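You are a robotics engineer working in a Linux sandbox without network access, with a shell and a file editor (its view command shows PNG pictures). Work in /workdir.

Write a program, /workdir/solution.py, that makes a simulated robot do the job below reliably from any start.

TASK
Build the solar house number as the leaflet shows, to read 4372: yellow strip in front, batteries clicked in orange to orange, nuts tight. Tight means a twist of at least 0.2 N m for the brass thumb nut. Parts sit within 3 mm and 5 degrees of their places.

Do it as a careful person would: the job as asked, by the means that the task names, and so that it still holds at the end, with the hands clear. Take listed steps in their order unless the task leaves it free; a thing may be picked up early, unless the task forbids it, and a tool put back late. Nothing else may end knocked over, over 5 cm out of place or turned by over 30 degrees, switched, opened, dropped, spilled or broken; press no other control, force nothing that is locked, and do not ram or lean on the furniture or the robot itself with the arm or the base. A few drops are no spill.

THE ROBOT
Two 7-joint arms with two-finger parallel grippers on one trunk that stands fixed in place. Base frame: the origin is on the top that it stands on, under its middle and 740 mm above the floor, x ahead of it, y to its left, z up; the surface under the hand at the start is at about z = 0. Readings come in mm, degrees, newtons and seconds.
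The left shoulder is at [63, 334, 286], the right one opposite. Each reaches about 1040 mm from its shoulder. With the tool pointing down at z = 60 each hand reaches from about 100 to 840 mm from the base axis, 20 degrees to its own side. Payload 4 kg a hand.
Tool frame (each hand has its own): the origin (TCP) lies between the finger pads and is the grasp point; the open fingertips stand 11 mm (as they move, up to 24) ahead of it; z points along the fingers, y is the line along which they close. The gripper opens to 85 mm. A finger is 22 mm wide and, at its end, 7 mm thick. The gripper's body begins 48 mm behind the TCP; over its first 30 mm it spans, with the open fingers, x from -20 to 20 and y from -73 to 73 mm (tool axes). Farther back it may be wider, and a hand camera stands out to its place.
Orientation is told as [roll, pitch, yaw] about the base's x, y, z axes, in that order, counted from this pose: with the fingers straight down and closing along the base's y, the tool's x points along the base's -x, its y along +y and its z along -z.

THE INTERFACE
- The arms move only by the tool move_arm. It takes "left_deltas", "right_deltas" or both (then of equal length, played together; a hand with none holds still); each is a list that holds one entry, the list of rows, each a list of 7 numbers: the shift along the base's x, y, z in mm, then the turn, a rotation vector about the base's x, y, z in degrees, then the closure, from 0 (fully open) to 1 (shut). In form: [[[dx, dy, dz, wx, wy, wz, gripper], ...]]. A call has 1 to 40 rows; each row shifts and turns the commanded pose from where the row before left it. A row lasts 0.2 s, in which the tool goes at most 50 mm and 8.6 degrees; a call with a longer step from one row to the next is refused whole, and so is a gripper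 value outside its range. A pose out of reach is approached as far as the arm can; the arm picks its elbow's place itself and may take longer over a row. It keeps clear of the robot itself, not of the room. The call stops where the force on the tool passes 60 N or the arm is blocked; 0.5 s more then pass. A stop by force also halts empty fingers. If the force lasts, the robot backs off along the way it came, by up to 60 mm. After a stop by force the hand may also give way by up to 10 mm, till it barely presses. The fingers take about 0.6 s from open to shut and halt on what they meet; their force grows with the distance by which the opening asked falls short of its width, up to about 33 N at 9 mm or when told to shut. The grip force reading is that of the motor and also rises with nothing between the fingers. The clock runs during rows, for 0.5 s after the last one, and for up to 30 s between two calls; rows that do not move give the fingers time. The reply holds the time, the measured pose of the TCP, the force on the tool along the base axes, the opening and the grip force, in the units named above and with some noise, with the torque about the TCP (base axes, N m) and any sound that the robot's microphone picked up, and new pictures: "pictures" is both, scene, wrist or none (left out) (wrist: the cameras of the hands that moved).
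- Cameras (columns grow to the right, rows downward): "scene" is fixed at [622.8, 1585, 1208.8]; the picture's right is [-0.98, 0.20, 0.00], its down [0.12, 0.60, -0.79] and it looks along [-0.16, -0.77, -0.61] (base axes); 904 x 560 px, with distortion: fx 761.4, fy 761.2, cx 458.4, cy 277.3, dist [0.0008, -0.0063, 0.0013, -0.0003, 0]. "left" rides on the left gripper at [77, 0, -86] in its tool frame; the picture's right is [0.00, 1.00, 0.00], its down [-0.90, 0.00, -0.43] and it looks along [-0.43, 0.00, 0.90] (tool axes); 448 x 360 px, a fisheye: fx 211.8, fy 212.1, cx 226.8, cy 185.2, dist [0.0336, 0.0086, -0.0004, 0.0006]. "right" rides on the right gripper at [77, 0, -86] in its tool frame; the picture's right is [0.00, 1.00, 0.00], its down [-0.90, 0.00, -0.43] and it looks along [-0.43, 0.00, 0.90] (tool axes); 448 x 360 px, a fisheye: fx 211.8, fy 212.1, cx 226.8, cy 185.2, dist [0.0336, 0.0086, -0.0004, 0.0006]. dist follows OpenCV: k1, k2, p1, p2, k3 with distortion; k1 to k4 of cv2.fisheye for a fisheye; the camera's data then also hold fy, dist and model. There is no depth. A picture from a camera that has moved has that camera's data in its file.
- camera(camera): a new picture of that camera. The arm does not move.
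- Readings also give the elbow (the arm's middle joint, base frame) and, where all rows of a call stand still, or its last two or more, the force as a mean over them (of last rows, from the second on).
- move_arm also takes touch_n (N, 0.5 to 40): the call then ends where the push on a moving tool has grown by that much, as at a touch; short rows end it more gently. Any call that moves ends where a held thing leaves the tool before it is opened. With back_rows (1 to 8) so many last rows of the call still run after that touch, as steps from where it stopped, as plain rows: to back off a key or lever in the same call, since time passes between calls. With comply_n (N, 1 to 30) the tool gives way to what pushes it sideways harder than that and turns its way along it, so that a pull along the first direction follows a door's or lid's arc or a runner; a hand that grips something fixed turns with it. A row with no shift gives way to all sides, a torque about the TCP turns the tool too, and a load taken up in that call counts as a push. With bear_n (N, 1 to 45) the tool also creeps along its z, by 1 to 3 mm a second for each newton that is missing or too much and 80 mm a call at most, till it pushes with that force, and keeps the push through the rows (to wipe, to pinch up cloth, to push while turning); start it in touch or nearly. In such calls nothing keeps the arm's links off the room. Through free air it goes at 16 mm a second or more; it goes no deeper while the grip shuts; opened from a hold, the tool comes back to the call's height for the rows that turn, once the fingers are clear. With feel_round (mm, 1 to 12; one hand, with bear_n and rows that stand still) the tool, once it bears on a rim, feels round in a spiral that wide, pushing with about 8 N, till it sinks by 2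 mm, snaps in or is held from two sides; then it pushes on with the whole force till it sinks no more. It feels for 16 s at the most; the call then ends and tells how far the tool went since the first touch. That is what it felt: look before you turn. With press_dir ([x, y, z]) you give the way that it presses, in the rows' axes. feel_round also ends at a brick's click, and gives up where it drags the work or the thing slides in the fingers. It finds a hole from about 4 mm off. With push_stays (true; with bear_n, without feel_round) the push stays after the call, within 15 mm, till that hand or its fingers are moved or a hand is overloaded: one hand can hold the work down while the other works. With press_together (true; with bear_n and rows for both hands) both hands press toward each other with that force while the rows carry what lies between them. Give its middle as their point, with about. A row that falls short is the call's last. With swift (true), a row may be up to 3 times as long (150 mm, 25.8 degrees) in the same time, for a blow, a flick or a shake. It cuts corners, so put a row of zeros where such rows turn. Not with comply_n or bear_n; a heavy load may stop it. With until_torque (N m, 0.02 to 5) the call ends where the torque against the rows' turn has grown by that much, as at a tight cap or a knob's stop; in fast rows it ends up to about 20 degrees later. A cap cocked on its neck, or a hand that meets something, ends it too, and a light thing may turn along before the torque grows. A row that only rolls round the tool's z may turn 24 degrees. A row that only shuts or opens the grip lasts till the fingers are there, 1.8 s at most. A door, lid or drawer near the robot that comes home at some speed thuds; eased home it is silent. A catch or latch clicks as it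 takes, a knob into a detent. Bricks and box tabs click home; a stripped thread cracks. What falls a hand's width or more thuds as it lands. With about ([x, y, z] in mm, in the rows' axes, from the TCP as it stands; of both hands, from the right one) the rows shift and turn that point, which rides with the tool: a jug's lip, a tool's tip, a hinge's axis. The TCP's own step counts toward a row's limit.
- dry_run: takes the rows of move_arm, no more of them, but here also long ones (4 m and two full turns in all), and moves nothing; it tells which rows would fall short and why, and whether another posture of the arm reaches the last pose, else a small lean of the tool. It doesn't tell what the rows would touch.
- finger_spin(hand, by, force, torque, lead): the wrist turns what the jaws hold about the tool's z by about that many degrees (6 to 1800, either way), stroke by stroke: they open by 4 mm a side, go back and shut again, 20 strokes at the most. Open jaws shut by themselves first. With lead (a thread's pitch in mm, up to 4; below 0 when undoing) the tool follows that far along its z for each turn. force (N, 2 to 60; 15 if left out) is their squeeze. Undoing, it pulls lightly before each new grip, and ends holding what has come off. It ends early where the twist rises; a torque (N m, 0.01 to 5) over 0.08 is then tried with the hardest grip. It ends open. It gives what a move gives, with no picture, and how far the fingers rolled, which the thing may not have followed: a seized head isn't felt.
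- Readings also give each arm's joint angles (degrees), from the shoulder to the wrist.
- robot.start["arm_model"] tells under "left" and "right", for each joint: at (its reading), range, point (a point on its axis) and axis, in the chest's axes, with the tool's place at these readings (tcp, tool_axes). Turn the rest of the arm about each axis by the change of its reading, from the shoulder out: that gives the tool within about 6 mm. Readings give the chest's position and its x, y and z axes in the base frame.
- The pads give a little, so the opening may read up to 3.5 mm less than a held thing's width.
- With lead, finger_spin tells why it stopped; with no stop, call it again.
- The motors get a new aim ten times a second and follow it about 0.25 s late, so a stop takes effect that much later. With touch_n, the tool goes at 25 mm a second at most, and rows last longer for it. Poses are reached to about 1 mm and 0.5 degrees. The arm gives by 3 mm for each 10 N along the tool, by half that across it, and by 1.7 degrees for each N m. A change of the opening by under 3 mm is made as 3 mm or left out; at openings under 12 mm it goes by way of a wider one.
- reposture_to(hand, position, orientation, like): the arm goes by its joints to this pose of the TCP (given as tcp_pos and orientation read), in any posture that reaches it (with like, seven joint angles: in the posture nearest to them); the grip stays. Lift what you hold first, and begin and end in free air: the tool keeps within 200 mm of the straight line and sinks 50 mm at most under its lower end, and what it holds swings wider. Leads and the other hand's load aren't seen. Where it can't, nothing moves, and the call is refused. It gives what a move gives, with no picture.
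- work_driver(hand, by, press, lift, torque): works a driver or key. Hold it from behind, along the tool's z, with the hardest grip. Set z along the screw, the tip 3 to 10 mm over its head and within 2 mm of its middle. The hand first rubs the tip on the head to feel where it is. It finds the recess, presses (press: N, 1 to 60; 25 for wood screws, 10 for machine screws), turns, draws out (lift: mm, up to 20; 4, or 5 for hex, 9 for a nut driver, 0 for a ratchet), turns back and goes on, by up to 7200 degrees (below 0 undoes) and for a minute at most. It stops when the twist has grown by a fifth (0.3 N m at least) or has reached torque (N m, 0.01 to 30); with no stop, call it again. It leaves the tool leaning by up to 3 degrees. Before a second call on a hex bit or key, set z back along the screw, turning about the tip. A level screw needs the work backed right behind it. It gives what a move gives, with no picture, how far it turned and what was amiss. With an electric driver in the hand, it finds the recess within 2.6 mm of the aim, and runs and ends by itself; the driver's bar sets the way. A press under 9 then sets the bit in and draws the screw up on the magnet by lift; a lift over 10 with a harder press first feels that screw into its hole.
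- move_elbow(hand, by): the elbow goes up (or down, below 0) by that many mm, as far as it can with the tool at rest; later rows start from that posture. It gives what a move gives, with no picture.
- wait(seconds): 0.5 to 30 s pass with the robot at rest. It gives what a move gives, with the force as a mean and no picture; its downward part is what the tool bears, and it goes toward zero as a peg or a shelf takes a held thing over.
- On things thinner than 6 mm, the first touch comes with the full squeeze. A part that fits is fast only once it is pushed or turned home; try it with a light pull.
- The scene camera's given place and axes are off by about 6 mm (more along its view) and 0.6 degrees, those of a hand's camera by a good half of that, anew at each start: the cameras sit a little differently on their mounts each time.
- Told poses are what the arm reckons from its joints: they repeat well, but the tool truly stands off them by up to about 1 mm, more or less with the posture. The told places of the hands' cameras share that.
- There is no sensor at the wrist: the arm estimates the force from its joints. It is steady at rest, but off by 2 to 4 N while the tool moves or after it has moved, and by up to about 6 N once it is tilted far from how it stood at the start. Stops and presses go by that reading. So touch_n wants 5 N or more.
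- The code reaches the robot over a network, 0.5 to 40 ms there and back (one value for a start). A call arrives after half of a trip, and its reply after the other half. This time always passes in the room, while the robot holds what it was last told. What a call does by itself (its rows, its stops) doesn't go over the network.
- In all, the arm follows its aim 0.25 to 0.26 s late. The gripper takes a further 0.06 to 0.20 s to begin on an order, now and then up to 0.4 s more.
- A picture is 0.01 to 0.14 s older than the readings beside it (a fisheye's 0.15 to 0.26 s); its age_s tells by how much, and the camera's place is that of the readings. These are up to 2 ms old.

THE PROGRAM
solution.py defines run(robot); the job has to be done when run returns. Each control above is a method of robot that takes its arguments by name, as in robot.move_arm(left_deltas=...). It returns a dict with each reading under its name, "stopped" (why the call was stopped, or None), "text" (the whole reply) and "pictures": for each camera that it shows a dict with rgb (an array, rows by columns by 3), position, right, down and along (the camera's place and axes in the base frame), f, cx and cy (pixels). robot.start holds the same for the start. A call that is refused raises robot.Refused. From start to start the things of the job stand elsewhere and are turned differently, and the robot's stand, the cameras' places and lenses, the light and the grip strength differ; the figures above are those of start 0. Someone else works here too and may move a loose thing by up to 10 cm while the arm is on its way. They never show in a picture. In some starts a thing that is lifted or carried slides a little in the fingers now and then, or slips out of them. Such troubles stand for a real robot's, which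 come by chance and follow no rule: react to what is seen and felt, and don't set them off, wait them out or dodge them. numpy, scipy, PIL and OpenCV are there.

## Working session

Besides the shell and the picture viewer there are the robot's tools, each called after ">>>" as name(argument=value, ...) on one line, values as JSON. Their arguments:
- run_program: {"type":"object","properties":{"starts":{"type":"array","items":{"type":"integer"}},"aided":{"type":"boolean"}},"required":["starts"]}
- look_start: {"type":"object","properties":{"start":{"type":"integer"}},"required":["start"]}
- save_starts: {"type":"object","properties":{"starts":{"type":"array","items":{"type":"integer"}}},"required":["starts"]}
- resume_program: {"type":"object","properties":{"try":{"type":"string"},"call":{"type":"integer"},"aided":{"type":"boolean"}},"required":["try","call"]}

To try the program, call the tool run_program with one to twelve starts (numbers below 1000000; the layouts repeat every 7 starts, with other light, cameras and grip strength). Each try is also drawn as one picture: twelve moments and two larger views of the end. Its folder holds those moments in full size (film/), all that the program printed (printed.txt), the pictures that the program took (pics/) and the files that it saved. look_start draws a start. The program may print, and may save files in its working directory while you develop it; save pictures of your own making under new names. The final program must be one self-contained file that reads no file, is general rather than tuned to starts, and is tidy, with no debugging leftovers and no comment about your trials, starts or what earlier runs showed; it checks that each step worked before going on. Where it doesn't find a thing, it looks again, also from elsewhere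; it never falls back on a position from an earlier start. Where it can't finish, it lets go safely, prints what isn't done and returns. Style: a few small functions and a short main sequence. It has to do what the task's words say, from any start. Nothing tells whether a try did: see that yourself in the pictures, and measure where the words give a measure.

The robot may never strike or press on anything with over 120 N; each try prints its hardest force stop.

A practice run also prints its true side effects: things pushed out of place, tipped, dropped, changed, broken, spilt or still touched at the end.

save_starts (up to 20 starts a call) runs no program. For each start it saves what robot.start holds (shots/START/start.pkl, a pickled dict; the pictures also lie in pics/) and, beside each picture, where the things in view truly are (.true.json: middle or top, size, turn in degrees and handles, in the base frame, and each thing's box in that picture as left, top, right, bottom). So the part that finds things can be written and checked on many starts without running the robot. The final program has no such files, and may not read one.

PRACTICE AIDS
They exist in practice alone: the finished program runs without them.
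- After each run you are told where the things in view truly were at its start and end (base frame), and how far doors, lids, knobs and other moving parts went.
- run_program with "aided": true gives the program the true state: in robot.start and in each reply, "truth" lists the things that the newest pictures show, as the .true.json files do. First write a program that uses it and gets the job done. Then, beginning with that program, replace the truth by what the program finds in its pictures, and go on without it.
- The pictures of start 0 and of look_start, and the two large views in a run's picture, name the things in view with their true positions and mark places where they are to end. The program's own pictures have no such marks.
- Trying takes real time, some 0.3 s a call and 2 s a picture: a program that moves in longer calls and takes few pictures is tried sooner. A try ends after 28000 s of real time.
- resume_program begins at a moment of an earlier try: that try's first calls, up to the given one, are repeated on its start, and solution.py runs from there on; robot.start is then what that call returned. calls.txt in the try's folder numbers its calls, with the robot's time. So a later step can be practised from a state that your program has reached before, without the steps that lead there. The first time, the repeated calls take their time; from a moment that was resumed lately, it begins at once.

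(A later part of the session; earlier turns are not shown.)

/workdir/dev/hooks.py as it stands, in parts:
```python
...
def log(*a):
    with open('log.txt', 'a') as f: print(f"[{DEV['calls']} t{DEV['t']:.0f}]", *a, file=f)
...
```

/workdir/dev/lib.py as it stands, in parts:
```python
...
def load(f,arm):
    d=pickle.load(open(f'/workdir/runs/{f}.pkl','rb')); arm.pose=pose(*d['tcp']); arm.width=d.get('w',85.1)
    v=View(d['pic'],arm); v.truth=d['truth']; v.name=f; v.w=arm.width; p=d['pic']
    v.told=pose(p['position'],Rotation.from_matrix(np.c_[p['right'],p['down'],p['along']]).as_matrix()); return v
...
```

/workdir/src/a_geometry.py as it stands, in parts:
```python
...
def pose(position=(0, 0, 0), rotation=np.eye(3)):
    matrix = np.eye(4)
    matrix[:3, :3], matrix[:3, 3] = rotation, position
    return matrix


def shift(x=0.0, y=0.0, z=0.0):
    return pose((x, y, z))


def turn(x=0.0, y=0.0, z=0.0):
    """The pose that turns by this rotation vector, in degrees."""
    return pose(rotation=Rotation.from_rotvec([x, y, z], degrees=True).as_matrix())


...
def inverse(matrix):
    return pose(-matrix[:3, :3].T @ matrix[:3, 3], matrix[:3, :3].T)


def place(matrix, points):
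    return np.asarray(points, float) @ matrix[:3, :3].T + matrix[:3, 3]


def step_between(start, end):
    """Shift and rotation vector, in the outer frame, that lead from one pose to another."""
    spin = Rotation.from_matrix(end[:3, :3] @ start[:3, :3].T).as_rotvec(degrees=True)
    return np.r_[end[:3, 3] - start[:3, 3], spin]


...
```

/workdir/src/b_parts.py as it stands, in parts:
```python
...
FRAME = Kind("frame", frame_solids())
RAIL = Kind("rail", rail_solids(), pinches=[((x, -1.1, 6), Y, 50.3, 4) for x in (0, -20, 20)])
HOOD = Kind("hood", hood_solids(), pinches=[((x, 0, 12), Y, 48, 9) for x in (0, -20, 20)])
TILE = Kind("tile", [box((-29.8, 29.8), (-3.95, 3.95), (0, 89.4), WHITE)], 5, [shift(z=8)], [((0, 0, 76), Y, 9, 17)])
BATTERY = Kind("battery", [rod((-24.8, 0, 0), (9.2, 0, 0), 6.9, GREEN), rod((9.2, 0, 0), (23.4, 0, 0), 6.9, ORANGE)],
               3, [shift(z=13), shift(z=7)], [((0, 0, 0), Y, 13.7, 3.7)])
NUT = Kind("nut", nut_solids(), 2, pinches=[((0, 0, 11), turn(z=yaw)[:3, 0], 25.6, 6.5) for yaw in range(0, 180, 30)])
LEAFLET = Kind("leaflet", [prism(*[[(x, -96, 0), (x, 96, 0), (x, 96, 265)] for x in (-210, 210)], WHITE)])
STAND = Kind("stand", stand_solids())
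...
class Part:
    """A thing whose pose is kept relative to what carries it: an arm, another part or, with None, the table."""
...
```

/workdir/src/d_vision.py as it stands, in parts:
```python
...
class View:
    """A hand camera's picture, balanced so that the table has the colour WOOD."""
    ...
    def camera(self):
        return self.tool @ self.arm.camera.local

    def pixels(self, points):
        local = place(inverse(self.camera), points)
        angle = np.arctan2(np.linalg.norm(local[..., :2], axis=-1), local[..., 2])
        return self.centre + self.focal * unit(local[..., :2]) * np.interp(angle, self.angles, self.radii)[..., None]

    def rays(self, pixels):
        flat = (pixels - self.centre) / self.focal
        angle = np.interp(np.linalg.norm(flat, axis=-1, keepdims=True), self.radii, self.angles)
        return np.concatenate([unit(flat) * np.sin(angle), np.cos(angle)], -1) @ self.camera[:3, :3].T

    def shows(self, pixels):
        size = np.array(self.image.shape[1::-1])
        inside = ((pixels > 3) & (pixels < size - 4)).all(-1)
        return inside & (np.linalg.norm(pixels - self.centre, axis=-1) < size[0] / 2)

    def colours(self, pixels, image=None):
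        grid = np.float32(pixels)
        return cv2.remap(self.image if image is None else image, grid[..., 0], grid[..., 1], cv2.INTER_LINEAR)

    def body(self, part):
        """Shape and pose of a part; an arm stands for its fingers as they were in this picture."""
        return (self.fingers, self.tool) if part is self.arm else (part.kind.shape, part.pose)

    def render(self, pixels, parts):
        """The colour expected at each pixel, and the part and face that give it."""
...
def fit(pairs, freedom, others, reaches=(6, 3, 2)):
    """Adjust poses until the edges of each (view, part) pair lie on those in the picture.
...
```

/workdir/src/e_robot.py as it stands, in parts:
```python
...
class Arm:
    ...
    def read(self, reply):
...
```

>>> run_program(starts=[20,21,22,23,24,25,26])

```text
start 20: the program ran to its end; ended at 44 s after 22 calls; force stops 0; side effects: none; picture: runs/017_start20/film.png
truly, at the start (base frame, mm): house number frame middle [340.0, 304.0, 65.0], turned -95.0 degrees; number four tile middle [257.0, 584.0, 53.0], turned -89.0 degrees; number three tile middle [148.0, 544.0, 53.0], turned -89.0 degrees; number seven tile middle [255.0, 664.0, 53.0], turned -89.0 degrees; number two tile middle [144.0, 700.0, 53.0], turned -89.0 degrees; lamp rail middle [195.0, 316.0, 11.0], turned -73.0 degrees; solar panel hood middle [379.0, -105.0, 12.0], turned -79.0 degrees; solar light battery middle [113.0, 73.0, 13.0], turned 9.0 degrees; solar light battery middle [120.0, 32.0, 13.0], turned -171.0 degrees; solar light battery middle [126.0, -10.0, 13.0], turned 9.0 degrees; brass thumb nut middle [262.0, -87.0, 8.0], turned -66.0 degrees; brass thumb nut middle [150.0, -129.0, 8.0], turned -104.0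 degrees; leaflet middle [619.0, 450.0, 133.0], turned -82.0 degrees; cell rest middle [120.0, 32.0, 4.0], turned -81.0 degrees; grooved tile rack middle [202.0, 623.0, 11.0], turned -89.0 degrees; number five tile middle [146.0, 622.0, 53.0], turned -89.0 degrees
truly, at the end (base frame, mm): house number frame middle [340.0, 304.0, 65.0], turned -95.0 degrees; number four tile middle [257.0, 584.0, 53.0], turned -89.0 degrees; number three tile middle [148.0, 544.0, 53.0], turned -89.0 degrees; number seven tile middle [255.0, 664.0, 53.0], turned -89.0 degrees; number two tile middle [144.0, 700.0, 53.0], turned -89.0 degrees; lamp rail middle [195.0, 316.0, 11.0], turned -73.0 degrees; solar panel hood middle [379.0, -105.0, 12.0], turned -79.0 degrees; solar light battery middle [113.0, 73.0, 13.0], turned 9.0 degrees; solar light battery middle [120.0, 32.0, 13.0], turned -171.0 degrees; solar light battery middle [126.0, -10.0, 13.0], turned 9.0 degrees; brass thumb nut middle [262.0, -87.0, 8.0], turned -66.0 degrees; brass thumb nut middle [150.0, -129.0, 8.0], turned -104.0 degrees; leaflet middle [619.0, 450.0, 133.0], turned -82.0 degrees; number five tile middle [146.0, 622.0, 53.0], turned -89.0 degrees; grooved tile rack middle [202.0, 623.0, 11.0], turned -89.0 degrees; cell rest middle [120.0, 32.0, 4.0], turned -81.0 degrees

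start 21: the program ran to its end; ended at 44 s after 22 calls; force stops 0; side effects: none; picture: runs/017_start21/film.png
truly, at the start (base frame, mm): house number frame middle [395.0, 189.0, 65.0], turned -132.0 degrees; number four tile middle [659.0, 382.0, 53.0], turned -119.0 degrees; number three tile middle [545.0, 403.0, 53.0], turned -119.0 degrees; number seven tile middle [699.0, 452.0, 53.0], turned -119.0 degrees; number two tile middle [622.0, 539.0, 53.0], turned -119.0 degrees; lamp rail middle [260.0, 303.0, 11.0], turned -137.0 degrees; solar panel hood middle [186.0, -129.0, 12.0], turned -129.0 degrees; solar light battery middle [166.0, 15.0, 13.0], turned -55.0 degrees; solar light battery middle [132.0, -10.0, 13.0], turned 125.0 degrees; solar light battery middle [97.0, -34.0, 13.0], turned -55.0 degrees; brass thumb nut middle [50.0, 100.0, 8.0], turned -116.0 degrees; brass thumb nut middle [33.0, -153.0, 8.0], turned -134.0 degrees; number five tile middle [583.0, 471.0, 53.0], turned -119.0 degrees; leaflet middle [581.0, 19.0, 133.0], turned -134.0 degrees; grooved tile rack middle [632.0, 444.0, 11.0], turned -119.0 degrees; cell rest middle [132.0, -10.0, 4.0], turned -145.0 degrees
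truly, at the end (base frame, mm): house number frame middle [395.0, 189.0, 65.0], turned -132.0 degrees; number four tile middle [659.0, 382.0, 53.0], turned -119.0 degrees; number three tile middle [545.0, 403.0, 53.0], turned -119.0 degrees; number seven tile middle [699.0, 452.0, 53.0], turned -119.0 degrees; number two tile middle [622.0, 539.0, 53.0], turned -119.0 degrees; lamp rail middle [260.0, 303.0, 11.0], turned -137.0 degrees; solar panel hood middle [186.0, -129.0, 12.0], turned -129.0 degrees; solar light battery middle [166.0, 15.0, 13.0], turned -55.0 degrees; solar light battery middle [132.0, -10.0, 13.0], turned 125.0 degrees; solar light battery middle [97.0, -34.0, 13.0], turned -55.0 degrees; brass thumb nut middle [50.0, 100.0, 8.0], turned -116.0 degrees; brass thumb nut middle [33.0, -153.0, 8.0], turned -134.0 degrees; leaflet middle [581.0, 19.0, 133.0], turned -134.0 degrees; number five tile middle [583.0, 471.0, 53.0], turned -119.0 degrees; grooved tile rack middle [632.0, 444.0, 11.0], turned -119.0 degrees; cell rest middle [132.0, -10.0, 4.0], turned -145.0 degrees

start 22: the program ran to its end; ended at 43 s after 22 calls; force stops 0; side effects: none; picture: runs/017_start22/film.png
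truly, at the start (base frame, mm): house number frame middle [365.0, 244.0, 65.0], turned -134.0 degrees; number four tile middle [468.0, 540.0, 53.0], turned -150.0 degrees; number three tile middle [381.0, 617.0, 53.0], turned -150.0 degrees; number seven tile middle [538.0, 580.0, 53.0], turned -150.0 degrees; number two tile middle [516.0, 695.0, 53.0], turned -150.0 degrees; lamp rail middle [262.0, 361.0, 11.0], turned -128.0 degrees; solar panel hood middle [126.0, -31.0, 12.0], turned -144.0 degrees; solar light battery middle [135.0, 179.0, 13.0], turned -33.0 degrees; solar light battery middle [113.0, 144.0, 13.0], turned 147.0 degrees; solar light battery middle [90.0, 109.0, 13.0], turned -33.0 degrees; brass thumb nut middle [1.0, 106.0, 8.0], turned -107.0 degrees; brass thumb nut middle [-91.0, 75.0, 8.0], turned -109.0 degrees; number five tile middle [448.0, 656.0, 53.0], turned -150.0 degrees; leaflet middle [579.0, 106.0, 133.0], turned -114.0 degrees; grooved tile rack middle [476.0, 608.0, 11.0], turned -150.0 degrees; cell rest middle [113.0, 144.0, 4.0], turned -123.0 degrees
truly, at the end (base frame, mm): house number frame middle [365.0, 244.0, 65.0], turned -134.0 degrees; number four tile middle [468.0, 540.0, 53.0], turned -150.0 degrees; number three tile middle [381.0, 617.0, 53.0], turned -150.0 degrees; number seven tile middle [538.0, 580.0, 53.0], turned -150.0 degrees; number two tile middle [516.0, 695.0, 53.0], turned -150.0 degrees; lamp rail middle [262.0, 361.0, 11.0], turned -128.0 degrees; solar panel hood middle [126.0, -31.0, 12.0], turned -144.0 degrees; solar light battery middle [135.0, 179.0, 13.0], turned -33.0 degrees; solar light battery middle [113.0, 144.0, 13.0], turned 147.0 degrees; solar light battery middle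 [90.0, 109.0, 13.0], turned -33.0 degrees; brass thumb nut middle [1.0, 106.0, 8.0], turned -107.0 degrees; brass thumb nut middle [-91.0, 75.0, 8.0], turned -109.0 degrees; number five tile middle [448.0, 656.0, 53.0], turned -150.0 degrees; leaflet middle [579.0, 106.0, 133.0], turned -114.0 degrees; grooved tile rack middle [476.0, 608.0, 11.0], turned -150.0 degrees

start 23: the program ran to its end; ended at 43 s after 22 calls; force stops 0; side effects: none; picture: runs/017_start23/film.png
truly, at the start (base frame, mm): house number frame middle [250.0, 48.0, 65.0], turned -72.0 degrees; number four tile middle [337.0, 372.0, 53.0], turned -91.0 degrees; number three tile middle [226.0, 336.0, 53.0], turned -91.0 degrees; number seven tile middle [338.0, 452.0, 53.0], turned -91.0 degrees; number two tile middle [228.0, 492.0, 53.0], turned -91.0 degrees; lamp rail middle [108.0, 58.0, 11.0], turned -92.0 degrees; solar panel hood middle [278.0, -310.0, 12.0], turned -87.0 degrees; solar light battery middle [0.0, -156.0, 13.0], turned 19.0 degrees; solar light battery middle [14.0, -196.0, 13.0], turned -161.0 degrees; solar light battery middle [28.0, -235.0, 13.0], turned 19.0 degrees; brass thumb nut middle [124.0, -264.0, 8.0], turned -116.0 degrees; brass thumb nut middle [6.0, -393.0, 8.0], turned -109.0 degrees; leaflet middle [531.0, 50.0, 133.0], turned -88.0 degrees; grooved tile rack middle [283.0, 413.0, 11.0], turned -91.0 degrees; number five tile middle [227.0, 414.0, 53.0], turned -91.0 degrees; wall plug box middle [560.0, -500.0, 20.0], turned -83.0 degrees
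truly, at the end (base frame, mm): house number frame middle [250.0, 48.0, 65.0], turned -72.0 degrees; number four tile middle [337.0, 372.0, 53.0], turned -91.0 degrees; number three tile middle [226.0, 336.0, 53.0], turned -91.0 degrees; number seven tile middle [338.0, 452.0, 53.0], turned -91.0 degrees; number two tile middle [228.0, 492.0, 53.0], turned -91.0 degrees; lamp rail middle [108.0, 58.0, 11.0], turned -92.0 degrees; solar panel hood middle [278.0, -310.0, 12.0], turned -87.0 degrees; solar light battery middle [0.0, -156.0, 13.0], turned 19.0 degrees; solar light battery middle [14.0, -196.0, 13.0], turned -161.0 degrees; solar light battery middle [28.0, -235.0, 13.0], turned 19.0 degrees; brass thumb nut middle [124.0, -264.0, 8.0], turned -116.0 degrees; brass thumb nut middle [6.0, -393.0, 8.0], turned -109.0 degrees; leaflet middle [531.0, 50.0, 133.0], turned -88.0 degrees; wall plug box middle [560.0, -500.0, 20.0], turned -83.0 degrees; number five tile middle [227.0, 414.0, 53.0], turned -91.0 degrees; grooved tile rack middle [283.0, 413.0, 11.0], turned -91.0 degrees

start 24: the program ran to its end; ended at 44 s after 22 calls; force stops 0; side effects: none; picture: runs/017_start24/film.png
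truly, at the start (base frame, mm): house number frame middle [301.0, 294.0, 65.0], turned -89.0 degrees; number four tile middle [314.0, 611.0, 53.0], turned -105.0 degrees; number three tile middle [198.0, 604.0, 53.0], turned -105.0 degrees; number seven tile middle [335.0, 688.0, 53.0], turned -105.0 degrees; number two tile middle [239.0, 754.0, 53.0], turned -105.0 degrees; lamp rail middle [176.0, 300.0, 11.0], turned -97.0 degrees; solar panel hood middle [349.0, -108.0, 12.0], turned -108.0 degrees; solar light battery middle [112.0, 78.0, 13.0], turned 33.0 degrees; solar light battery middle [135.0, 43.0, 13.0], turned -147.0 degrees; solar light battery middle [158.0, 7.0, 13.0], turned 33.0 degrees; brass thumb nut middle [140.0, -104.0, 8.0], turned -104.0 degrees; brass thumb nut middle [225.0, -186.0, 8.0], turned -69.0 degrees; leaflet middle [545.0, 413.0, 133.0], turned -107.0 degrees; grooved tile rack middle [272.0, 664.0, 11.0], turned -105.0 degrees; cell rest middle [135.0, 43.0, 4.0], turned -57.0 degrees; number five tile middle [218.0, 679.0, 53.0], turned -105.0 degrees
truly, at the end (base frame, mm): house number frame middle [301.0, 294.0, 65.0], turned -89.0 degrees; number four tile middle [314.0, 611.0, 53.0], turned -105.0 degrees; number three tile middle [198.0, 604.0, 53.0], turned -105.0 degrees; number seven tile middle [335.0, 688.0, 53.0], turned -105.0 degrees; number two tile middle [239.0, 754.0, 53.0], turned -105.0 degrees; lamp rail middle [176.0, 300.0, 11.0], turned -97.0 degrees; solar panel hood middle [349.0, -108.0, 12.0], turned -108.0 degrees; solar light battery middle [112.0, 78.0, 13.0], turned 33.0 degrees; solar light battery middle [135.0, 43.0, 13.0], turned -147.0 degrees; solar light battery middle [158.0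, 7.0, 13.0], turned 33.0 degrees; brass thumb nut middle [140.0, -104.0, 8.0], turned -104.0 degrees; brass thumb nut middle [225.0, -186.0, 8.0], turned -69.0 degrees; leaflet middle [545.0, 413.0, 133.0], turned -107.0 degrees; grooved tile rack middle [272.0, 664.0, 11.0], turned -105.0 degrees; number five tile middle [218.0, 679.0, 53.0], turned -105.0 degrees

start 25: the program ran to its end; ended at 43 s after 22 calls; force stops 0; side effects: none; picture: runs/017_start25/film.png
truly, at the start (base frame, mm): house number frame middle [258.0, -32.0, 65.0], turned -83.0 degrees; number four tile middle [340.0, 306.0, 53.0], turned -64.0 degrees; number three tile middle [258.0, 223.0, 53.0], turned -64.0 degrees; number seven tile middle [305.0, 378.0, 53.0], turned -64.0 degrees; number two tile middle [189.0, 363.0, 53.0], turned -64.0 degrees; lamp rail middle [122.0, -38.0, 11.0], turned -102.0 degrees; solar panel hood middle [363.0, -407.0, 12.0], turned -113.0 degrees; solar light battery middle [185.0, -269.0, 13.0], turned -12.0 degrees; solar light battery middle [176.0, -310.0, 13.0], turned 168.0 degrees; solar light battery middle [168.0, -351.0, 13.0], turned -12.0 degrees; brass thumb nut middle [109.0, -456.0, 8.0], turned -108.0 degrees; brass thumb nut middle [207.0, -479.0, 8.0], turned -67.0 degrees; leaflet middle [526.0, -11.0, 133.0], turned -95.0 degrees; wall plug box middle [610.0, -600.0, 20.0], turned -83.0 degrees
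truly, at the end (base frame, mm): house number frame middle [258.0, -32.0, 65.0], turned -83.0 degrees; number four tile middle [340.0, 306.0, 53.0], turned -64.0 degrees; number three tile middle [258.0, 223.0, 53.0], turned -64.0 degrees; number seven tile middle [305.0, 378.0, 53.0], turned -64.0 degrees; number two tile middle [189.0, 363.0, 53.0], turned -64.0 degrees; lamp rail middle [122.0, -38.0, 11.0], turned -102.0 degrees; solar panel hood middle [363.0, -407.0, 12.0], turned -113.0 degrees; solar light battery middle [185.0, -269.0, 13.0], turned -12.0 degrees; solar light battery middle [176.0, -310.0, 13.0], turned 168.0 degrees; solar light battery middle [168.0, -351.0, 13.0], turned -12.0 degrees; brass thumb nut middle [109.0, -456.0, 8.0], turned -108.0 degrees; brass thumb nut middle [207.0, -479.0, 8.0], turned -67.0 degrees; leaflet middle [526.0, -11.0, 133.0], turned -95.0 degrees; wall plug box middle [610.0, -600.0, 20.0], turned -83.0 degrees

start 26: the program ran to its end; ended at 44 s after 22 calls; force stops 0; side effects: none; picture: runs/017_start26/film.png
truly, at the start (base frame, mm): house number frame middle [340.0, 297.0, 65.0], turned -103.0 degrees; number four tile middle [224.0, 618.0, 53.0], turned -61.0 degrees; number three tile middle [147.0, 531.0, 53.0], turned -61.0 degrees; number seven tile middle [185.0, 687.0, 53.0], turned -61.0 degrees; number two tile middle [71.0, 667.0, 53.0], turned -61.0 degrees; lamp rail middle [200.0, 294.0, 11.0], turned -96.0 degrees; solar panel hood middle [314.0, -109.0, 12.0], turned -85.0 degrees; solar light battery middle [143.0, 68.0, 13.0], turned -15.0 degrees; solar light battery middle [132.0, 28.0, 13.0], turned 165.0 degrees; solar light battery middle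 [121.0, -13.0, 13.0], turned -15.0 degrees; brass thumb nut middle [174.0, -103.0, 8.0], turned -109.0 degrees; brass thumb nut middle [242.0, -108.0, 8.0], turned -98.0 degrees; leaflet middle [622.0, 347.0, 133.0], turned -93.0 degrees; cell rest middle [132.0, 28.0, 4.0], turned -105.0 degrees; grooved tile rack middle [157.0, 626.0, 11.0], turned -61.0 degrees; number five tile middle [109.0, 599.0, 53.0], turned -61.0 degrees
truly, at the end (base frame, mm): house number frame middle [340.0, 297.0, 65.0], turned -103.0 degrees; number four tile middle [224.0, 618.0, 53.0], turned -61.0 degrees; number three tile middle [147.0, 531.0, 53.0], turned -61.0 degrees; number seven tile middle [185.0, 687.0, 53.0], turned -61.0 degrees; number two tile middle [71.0, 667.0, 53.0], turned -61.0 degrees; lamp rail middle [200.0, 294.0, 11.0], turned -96.0 degrees; solar panel hood middle [314.0, -109.0, 12.0], turned -85.0 degrees; solar light battery middle [143.0, 68.0, 13.0], turned -15.0 degrees; solar light battery middle [132.0, 28.0, 13.0], turned 165.0 degrees; solar light battery middle [121.0, -13.0, 13.0], turned -15.0 degrees; brass thumb nut middle [174.0, -103.0, 8.0], turned -109.0 degrees; brass thumb nut middle [242.0, -108.0, 8.0], turned -98.0 degrees; leaflet middle [622.0, 347.0, 133.0], turned -93.0 degrees; cell rest middle [132.0, 28.0, 4.0], turned -105.0 degrees
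```

```bash
cd /workdir; cat > dev/off.py <<'E'
"""Offline loader: exec the sources, load saved views."""
import sys,pickle,glob,time,json,os
for _f in sorted(glob.glob('/workdir/src/*.py')): exec(compile(open(_f).read(),_f,'exec'))
np.set_printoptions(precision=2,suppress=True,linewidth=200)
class OffArm:
    def __init__(s,hand,mount): s.hand=hand; s.camera=Part(None,mount,s); s.load=None
def loadrun(run,numbers=None):
    arms={}; V=[]
    for f in sorted(glob.glob(f'/workdir/runs/{run}/v*.pkl')):
        n=int(f[-7:-4])
        if numbers is not None and n not in numbers: continue
        d=pickle.load(open(f,'rb')); a=arms.setdefault(d['hand'],OffArm(d['hand'],d['mount'])); a.pose,a.width=d['tool'],d['w']
        v=View(d['pic'],a); v.d=d; v.n=n; V.append(v)
    return V,arms
def truth(start):
    out={}
    for f in sorted(glob.glob(f'/workdir/shots/*/pics/*.true.json')):
        if int(f.split('/')[3])%7!=start%7: continue
        for t in json.load(open(f))['things']:
            L=out.setdefault(t['name'],[])
            if not any(np.hypot(*(u[:2,3]-t['centre'][:2]))<10 for u in L): L.append(shift(*t['centre'][:2])@turn(z=t['yaw']))
    return out
NAMES=dict(frame='frame',rail='rail',hood='hood',tile='tile$',battery='battery',nut='nut',leaflet='leaflet')
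def true_of(start,kind):
    import re
    return [T for n,L in truth(start).items() if re.search(NAMES[kind.name],n) for T in L]
def draw(v,parts,S=2,ms=()):
    im=cv2.resize(np.clip(v.image[:,:,::-1],0,255).astype(np.uint8),None,fx=S,fy=S,interpolation=cv2.INTER_CUBIC)
    for p in parts:
        sh,T=v.body(p); o=place(inverse(T),v.camera[:3,3]); fa=sh.normals@o>sh.offsets
        E=sh.edges[fa[sh.edges[:,2]]!=fa[sh.edges[:,3]]]; C=place(T,sh.corners); t=np.linspace(0,1,12)[:,None]
        for e in E: cv2.polylines(im,[np.int32(np.clip((v.pixels(C[e[0]]*(1-t)+C[e[1]]*t)+.5)*S-.5,-1e4,1e4)*16)],False,(0,255,0),1,cv2.LINE_AA,4)
    for m in ms:
        for u,w in zip(m[1],m[3]): cv2.circle(im,tuple(np.int32(((u+.5)*S-.5)*16)),20,(0,0,255) if w>0 else (255,0,0),-1,cv2.LINE_AA,4)
    return im
def grid(ims,cols,name='m'):
    ims=list(ims); ims+=[ims[0]*0]*(-len(ims)%cols)
    cv2.imwrite(f'/workdir/v/{name}.png',np.vstack([np.hstack(ims[i:i+cols]) for i in range(0,len(ims),cols)]))
E
cd dev; python3 - <<'E'
from off import *
ims=[]
for s in range(20,27):
    V,_=loadrun(f'017_start{s}'); ims+=[draw(V[k],[],1) for k in (1,6)]
for s in (27,):
    V,_=loadrun(f'016_start{s}'); ims+=[draw(V[k],[],1) for k in (1,3)]
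grid(ims,4)
E
```

```text
(no output)
```

View /workdir/v/m.png

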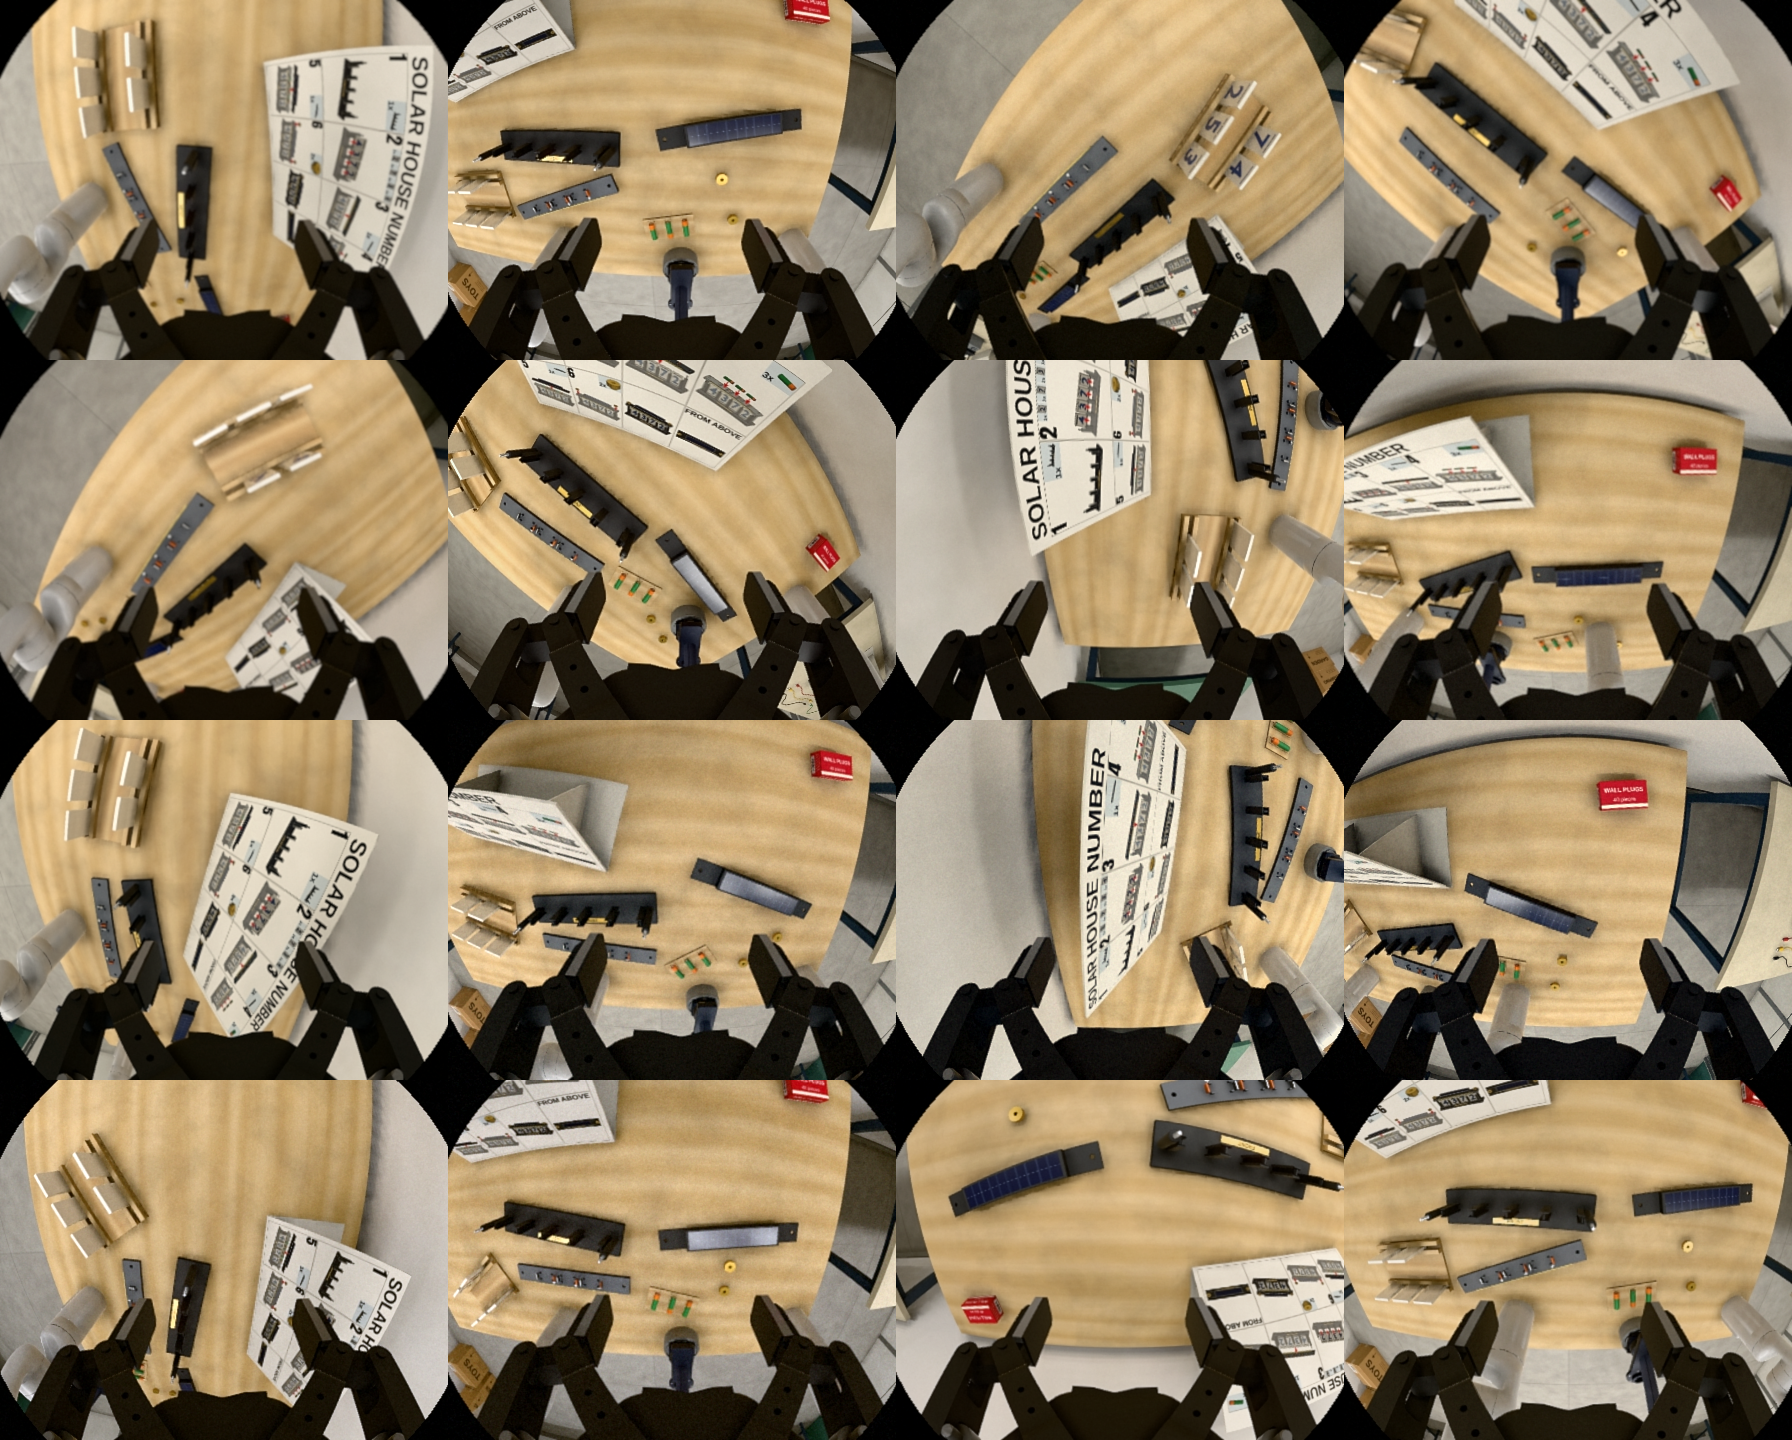

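```bash
cd /workdir/dev; cat > t_cal.py <<'E'
from off import *
stats={}
for s in range(20,27):
    V,arms=loadrun(f'017_start{s}')
    P=[Part(k,T@k.rests[0]) for k in (FRAME,RAIL,HOOD,LEAFLET,TILE,BATTERY,NUT) for T in true_of(s,k)]; P0=[p.pose for p in P]; stand=Part(STAND,shift())
    m0={h:a.camera.local for h,a in arms.items()}
    t=time.time()
    fr={p:(5,5,0,0,0,2) for p in P[:3]}; fr.update({a.camera:(4,4,6,.6,.6,.6) for a in arms.values()})
    sh=fit([(v,p) for v in V for p in P[:3]+[v.arm]],fr,P[:4]+[stand],(8,5,3,2))
    print(s,'cpu %.1f'%(time.time()-t),{h:step_between(m0[h],a.camera.local) for h,a in arms.items()},[step_between(T,p.pose)[[0,1,5]] for p,T in zip(P[:3],P0)])
    print(np.array(sh).reshape(-1,4).T.round(1).tolist())
    out=[]
    for p,T in zip(P[3:],P0[3:]):
        sh=fit([(v,p) for v in V],{p:(5,5,0,0,0,0 if p.kind is NUT else 4)},P+[stand],(4,2,2)); out.append((p.kind.name[0],*step_between(T,p.pose)[[0,1,5]].round(1).tolist(),round(max(sh),2)))
    print(out)
    for v in V:
        px=np.indices((224,180)).reshape(2,-1).T*2.; px=px[v.shows(px)]; col,hit=v.render(px,P+[stand,v.arm]); im=v.colours(px[None])[0]
        for i,p in enumerate(P):
            m=hit[:,0]==i; f=hit[m,1]; up=(p.kind.shape.normals[f]@p.pose[2,:3])>.5
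            for c in np.unique(np.nan_to_num(p.kind.shape.colours[f]),axis=0):
                k=up&(np.nan_to_num(p.kind.shape.colours[f])==c).all(1); stats.setdefault((p.kind.name,*c.astype(int).tolist()),[]).append(im[m][k])
        r=v.rays(px); w=v.camera[:3,3]-r*(v.camera[2,3]/r[:,2:]); m=(hit[:,0]<0)&(np.linalg.norm(w[:,:2]-P[0].pose[:2,3],axis=1)<300); stats.setdefault(('wood',),[]).append(im[m])
pickle.dump(stats,open('stats.pkl','wb'))
for k,L in stats.items():
    c=np.concatenate(L)+8
    if len(c)<10: continue
    T=c.sum(1); f=np.c_[(2*c[:,1]-c[:,0]-c[:,2])/T,(c[:,0]-c[:,2])/T,np.log(T/500)]; print(k,len(c),np.median(c-8,0).round(),*np.percentile(f,[10,25,50,75,90],axis=0).T)
E
python3 t_cal.py
```

```text
20 cpu 1.2 {'left': array([ 1.66, -0.65, -3.37, -0.16,  0.18, -0.29]), 'right': array([-1.5 ,  1.18,  0.02, -0.03,  0.06, -0.3 ])} [array([-0.16,  0.27,  0.3 ]), array([1.8 , 1.43, 0.23]), array([-0.45,  0.28, -0.54])]
[[0.9, 0.9, 0.9, 0.9, 0.9, 0.9, 1.0, 1.0], [1.0, 0.9, 0.9, 1.0, 0.9, 1.0, 1.0, 0.9], [0.8, 0.8, 0.9, 0.0, 0.9, 0.9, 0.8, 0.9], [0.9, 0.8, 0.8, 0.9, 0.9, 0.9, 0.9, 0.9]]
[('l', -0.0, 3.6, -0.3, np.float64(0.85)), ('t', 0.6, -0.3, 0.1, np.float64(0.9)), ('t', 0.7, 0.6, 0.2, np.float64(0.88)), ('t', 1.0, -0.6, 0.2, np.float64(0.89)), ('t', 1.4, -0.2, 0.3, np.float64(0.89)), ('t', 1.1, 0.3, -0.1, np.float64(0.88)), ('b', 0.7, 0.7, -0.0, np.float64(0.94)), ('b', -0.7, 0.4, 0.4, np.float64(0.94)), ('b', 0.9, 1.1, 0.4, np.float64(0.94)), ('n', -0.3, 0.9, 0.0, np.float64(0.75)), ('n', 0.2, 0.6, 0.0, np.float64(0.94))]Traceback (most recent call last):
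  File "/workdir/dev/t_cal.py", line 17, in <module>
    px=np.indices((224,180)).reshape(2,-1).T*2.; px=px[v.shows(px)]; col,hit=v.render(px,P+[stand,v.arm]); im=v.colours(px[None])[0]
                                                                                                              ~~~~~~~~~^^^^^^^^^^
  File "/workdir/src/d_vision.py", line 55, in colours
    return cv2.remap(self.image if image is None else image, grid[..., 0], grid[..., 1], cv2.INTER_LINEAR)
           ~~~~~~~~~^^^^^^^^^^^^^^^^^^^^^^^^^^^^^^^^^^^^^^^^^^^^^^^^^^^^^^^^^^^^^^^^^^^^^^^^^^^^^^^^^^^^^^
cv2.error: OpenCV(4.12.0) /io/opencv/modules/imgproc/src/imgwarp.cpp:1713: error: (-215:Assertion failed) dst.cols < SHRT_MAX && dst.rows < SHRT_MAX && src.cols < SHRT_MAX && src.rows < SHRT_MAX in function 'remap'
```

```bash
cd /workdir/dev; sed -i 's/im=v.colours(px\[None\])\[0\]/im=v.image[px[:,1].astype(int),px[:,0].astype(int)]/; s/round(max(sh),2)/round(float(max(sh)),2)/' t_cal.py; python3 t_cal.py | cut -c1-420 | grep -v '^\[\['
```

```text
20 cpu 1.7 {'left': array([ 1.66, -0.65, -3.37, -0.16,  0.18, -0.29]), 'right': array([-1.5 ,  1.18,  0.02, -0.03,  0.06, -0.3 ])} [array([-0.16,  0.27,  0.3 ]), array([1.8 , 1.43, 0.23]), array([-0.45,  0.28, -0.54])]
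[('l', -0.0, 3.6, -0.3, 0.85), ('t', 0.6, -0.3, 0.1, 0.9), ('t', 0.7, 0.6, 0.2, 0.88), ('t', 1.0, -0.6, 0.2, 0.89), ('t', 1.4, -0.2, 0.3, 0.89), ('t', 1.1, 0.3, -0.1, 0.88), ('b', 0.7, 0.7, -0.0, 0.94), ('b', -0.7, 0.4, 0.4, 0.94), ('b', 0.9, 1.1, 0.4, 0.94), ('n', -0.3, 0.9, 0.0, 0.75), ('n', 0.2, 0.6, 0.0, 0.94)]
21 cpu 1.2 {'left': array([-2.73,  4.31,  2.72, -0.06, -0.16, -0.75]), 'right': array([-3.87,  3.49,  2.96, -0.55, -0.37, -0.43])} [array([-1.06, -0.06, -0.18]), array([ 0.01, -1.46,  0.54]), array([-0.13, -1.55,  0.52])]
[('l', -1.2, -1.1, -0.2, 0.9), ('t', -1.8, 0.8, -0.4, 0.89), ('t', -1.4, 0.1, -0.3, 0.9), ('t', -2.6, 0.2, -0.6, 0.88), ('t', -2.1, -0.1, -0.2, 0.89), ('t', -1.2, -0.0, -0.1, 0.9), ('b', -0.1, -1.9, 0.9, 0.95), ('b', -0.6, -0.3, -0.0, 0.94), ('b', 0.3, -1.7, 1.6, 0.92), ('n', -0.1, -1.6, 0.0, 0.86), ('n', 0.0, -0.7, 0.0, 0.65)]
22 cpu 1.2 {'left': array([ 3.39, -0.73,  2.24, -0.2 ,  0.23, -0.32]), 'right': array([-2.24,  1.59, -4.13,  0.05, -0.11,  0.15])} [array([ 0.67, -0.5 ,  0.22]), array([ 1.09, -1.48,  0.26]), array([-0.01, -0.74, -0.38])]
[('l', 0.5, -1.9, -0.3, 0.87), ('t', 0.3, 0.3, -0.0, 0.9), ('t', -0.4, -0.5, 0.1, 0.9), ('t', -0.6, 0.2, -0.0, 0.9), ('t', -0.6, -0.7, 0.1, 0.89), ('t', 0.0, -0.6, -0.1, 0.9), ('b', 1.4, -1.1, -0.2, 0.95), ('b', 0.2, -1.0, 0.2, 0.94), ('b', 1.0, -1.6, 0.6, 0.94), ('n', -0.0, -0.1, 0.0, 0.94), ('n', 0.7, -0.6, 0.0, 0.85)]
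23 cpu 1.4 {'left': array([-0.82,  2.33,  3.53, -0.02, -0.1 , -0.24]), 'right': array([-2.42, -2.13,  5.  ,  0.32, -0.01, -0.26])} [array([-0.27, -0.3 ,  0.63]), array([ 1.2 , -0.59,  0.36]), array([ 1.22, -0.38, -0.03])]
[('l', -1.1, 1.4, 0.2, 0.76), ('t', -0.1, 0.1, 0.3, 0.9), ('t', 0.5, 0.3, 0.4, 0.89), ('t', -0.1, 0.4, 0.4, 0.89), ('t', 0.7, 0.1, 0.5, 0.7), ('t', 0.6, 0.0, 0.1, 0.89), ('b', 2.1, -1.0, -2.1, 0.94), ('b', 1.2, -0.5, -0.4, 0.93), ('b', 1.8, -0.8, -0.9, 0.94), ('n', 0.9, 0.1, 0.0, 0.82), ('n', 0.6, -1.1, 0.0, 0.74)]
24 cpu 1.5 {'left': array([ 4.16, -2.19, -4.46, -0.49,  0.09, -0.38]), 'right': array([-2.8 , -2.17, -0.28,  0.02, -0.1 , -0.6 ])} [array([-0.06, -0.14,  0.29]), array([ 0.8 , -0.14,  0.4 ]), array([ 0.52, -0.85, -0.34])]
[('l', -0.6, 3.9, 0.1, 0.62), ('t', 0.3, -0.3, -0.3, 0.9), ('t', 0.5, -0.7, -0.5, 0.88), ('t', 0.5, -0.2, -0.3, 0.9), ('t', 0.9, -0.0, -0.2, 0.82), ('t', 0.2, -0.7, -0.3, 0.88), ('b', 0.6, -0.4, -0.4, 0.94), ('b', 0.2, 0.3, 0.2, 0.94), ('b', 0.9, 0.6, 0.1, 0.95), ('n', 0.4, 0.4, 0.0, 0.94), ('n', 0.1, -0.1, 0.0, 0.91)]
25 cpu 1.7 {'left': array([ 0.41,  1.36, -4.19, -0.04, -0.05,  0.39]), 'right': array([-2.59,  1.14,  0.55, -0.34,  0.19,  0.09])} [array([-0.9 ,  1.  , -0.15]), array([1.36, 0.35, 0.12]), array([-0.81,  0.56, -0.08])]
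[('l', -1.3, 0.8, 0.0, 0.56), ('t', 1.4, 1.1, -0.2, 0.83), ('t', 1.6, -0.0, 0.1, 0.8), ('t', 0.0, 0.0, 0.0, 0.0), ('t', 0.0, 0.0, 0.0, 0.0), ('t', 0.0, 0.0, 0.0, 0.0), ('b', -0.2, 0.5, -0.4, 0.94), ('b', -0.3, 0.5, -0.3, 0.94), ('b', -0.2, 0.4, 0.0, 0.94), ('n', -1.0, 0.6, 0.0, 0.94), ('n', -1.2, 0.1, 0.0, 0.94)]
26 cpu 1.5 {'left': array([ 0.49,  1.24, -2.73, -0.35,  0.13, -0.07]), 'right': array([-2.42, -3.88, -3.48,  0.16,  0.13, -0.3 ])} [array([-0.74,  0.35, -0.49]), array([ 1.38,  0.64, -0.36]), array([0.31, 0.36, 0.18])]
[('l', 0.9, 3.8, -0.2, 0.87), ('t', 1.0, 0.3, 0.1, 0.89), ('t', 0.6, 0.5, 0.1, 0.88), ('t', 0.9, 1.2, 0.1, 0.88), ('t', 0.4, 0.7, 0.2, 0.87), ('t', 0.4, 0.8, 0.1, 0.87), ('b', 0.7, 0.6, -0.4, 0.95), ('b', 0.3, 0.3, 0.3, 0.94), ('b', 0.8, 0.7, 0.3, 0.95), ('n', -0.3, 1.1, 0.0, 0.94), ('n', -0.6, 0.6, 0.0, 0.91)]
('frame', 0, 0, 0) 3286 [37. 33. 27.] [-0.02  0.    0.02  0.04  0.07] [0.01 0.04 0.11 0.17 0.23] [-2.25 -1.85 -1.41 -1.04 -0.4 ]
('frame', 48, 47, 50) 33171 [41. 40. 37.] [-0.01 -0.    0.01  0.02  0.04] [-0.03 -0.    0.03  0.08  0.14] [-1.68 -1.47 -1.26 -1.06 -0.91]
('frame', 170, 168, 165) 135 [179. 163. 144.] [-0.01  0.    0.01  0.02  0.03] [-0.    0.02  0.05  0.09  0.11] [-0.29 -0.17  0.01  0.21  0.32]
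('frame', 215, 190, 100) 1759 [204. 173.  97.] [0.06 0.07 0.09 0.11 0.15] [0.13 0.16 0.21 0.27 0.35] [-0.77 -0.38 -0.    0.2   0.28]
('rail', 45, 37, 22) 124 [53. 54. 56.] [-0.01 -0.    0.    0.01  0.01] [-0.04 -0.02 -0.01  0.01  0.03] [-1.63 -1.29 -0.98 -0.78 -0.69]
('rail', 100, 102, 108) 19385 [100. 100. 100.] [-0.01 -0.01  0.    0.01  0.02] [-0.02 -0.01 -0.01  0.01  0.07] [-0.65 -0.52 -0.43 -0.36 -0.31]
('rail', 170, 168, 165) 191 [143. 142. 138.] [-0.01 -0.    0.    0.01  0.01] [-0.01  0.    0.01  0.02  0.03] [-0.37 -0.26 -0.11  0.07  0.22]
('rail', 205, 105, 35) 186 [148.  99.  74.] [-0.09 -0.08 -0.07 -0.06 -0.05] [0.14 0.18 0.22 0.26 0.29] [-0.57 -0.47 -0.37 -0.27 -0.19]
('rail', 215, 190, 100) 406 [181. 163. 119.] [0.03 0.04 0.05 0.06 0.07] [0.1  0.11 0.12 0.14 0.15] [-0.16 -0.1  -0.02  0.05  0.11]
('rail', 215, 213, 208) 120 [179. 175. 169.] [-0.01 -0.    0.    0.01  0.01] [-0.    0.01  0.02  0.03  0.05] [-0.31 -0.09  0.09  0.21  0.29]
('hood', 30, 35, 100) 12381 [70. 72. 86.] [-0.2  -0.12 -0.05 -0.02 -0.01] [-0.28 -0.17 -0.06 -0.02 -0.01] [-1.44 -1.16 -0.69 -0.28  0.02]
('hood', 48, 47, 50) 10055 [52. 50. 48.] [-0.02 -0.01  0.    0.02  0.03] [-0.04 -0.01  0.03  0.08  0.13] [-1.36 -1.2  -1.05 -0.91 -0.68]
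('leaflet', 215, 213, 208) 234293 [206. 198. 184.] [0.   0.01 0.01 0.02 0.03] [0.03 0.03 0.04 0.05 0.08] [-0.51 -0.13  0.2   0.28  0.33]
('tile', 215, 213, 208) 2779 [247. 234. 214.] [0.   0.01 0.01 0.02 0.02] [0.03 0.04 0.05 0.06 0.07] [0.25 0.3  0.36 0.41 0.44]
('wood',) 278469 [199. 167. 117.] [0.03 0.03 0.04 0.04 0.04] [0.14 0.15 0.16 0.17 0.18] [-0.15 -0.06  0.01  0.07  0.11]
('battery', 45, 125, 65) 1020 [ 73. 122.  65.] [0.19 0.27 0.37 0.45 0.51] [-0.04 -0.02  0.03  0.09  0.14] [-0.8  -0.67 -0.55 -0.44 -0.35]
('battery', 205, 105, 35) 451 [200. 122.  53.] [-0.08 -0.07 -0.05 -0.01  0.04] [0.27 0.32 0.37 0.41 0.45] [-0.41 -0.31 -0.22 -0.14 -0.09]
('nut', 170, 135, 40) 812 [206. 168.  85.] [0.05 0.08 0.1  0.12 0.13] [0.14 0.22 0.26 0.29 0.33] [-0.4  -0.23 -0.04  0.19  0.3 ]
('nut', 45, 37, 22) 63 [126.  92.  13.] [0.08 0.11 0.16 0.2  0.22] [0.27 0.38 0.45 0.51 0.52] [-1.23 -1.   -0.68 -0.48 -0.19]
```

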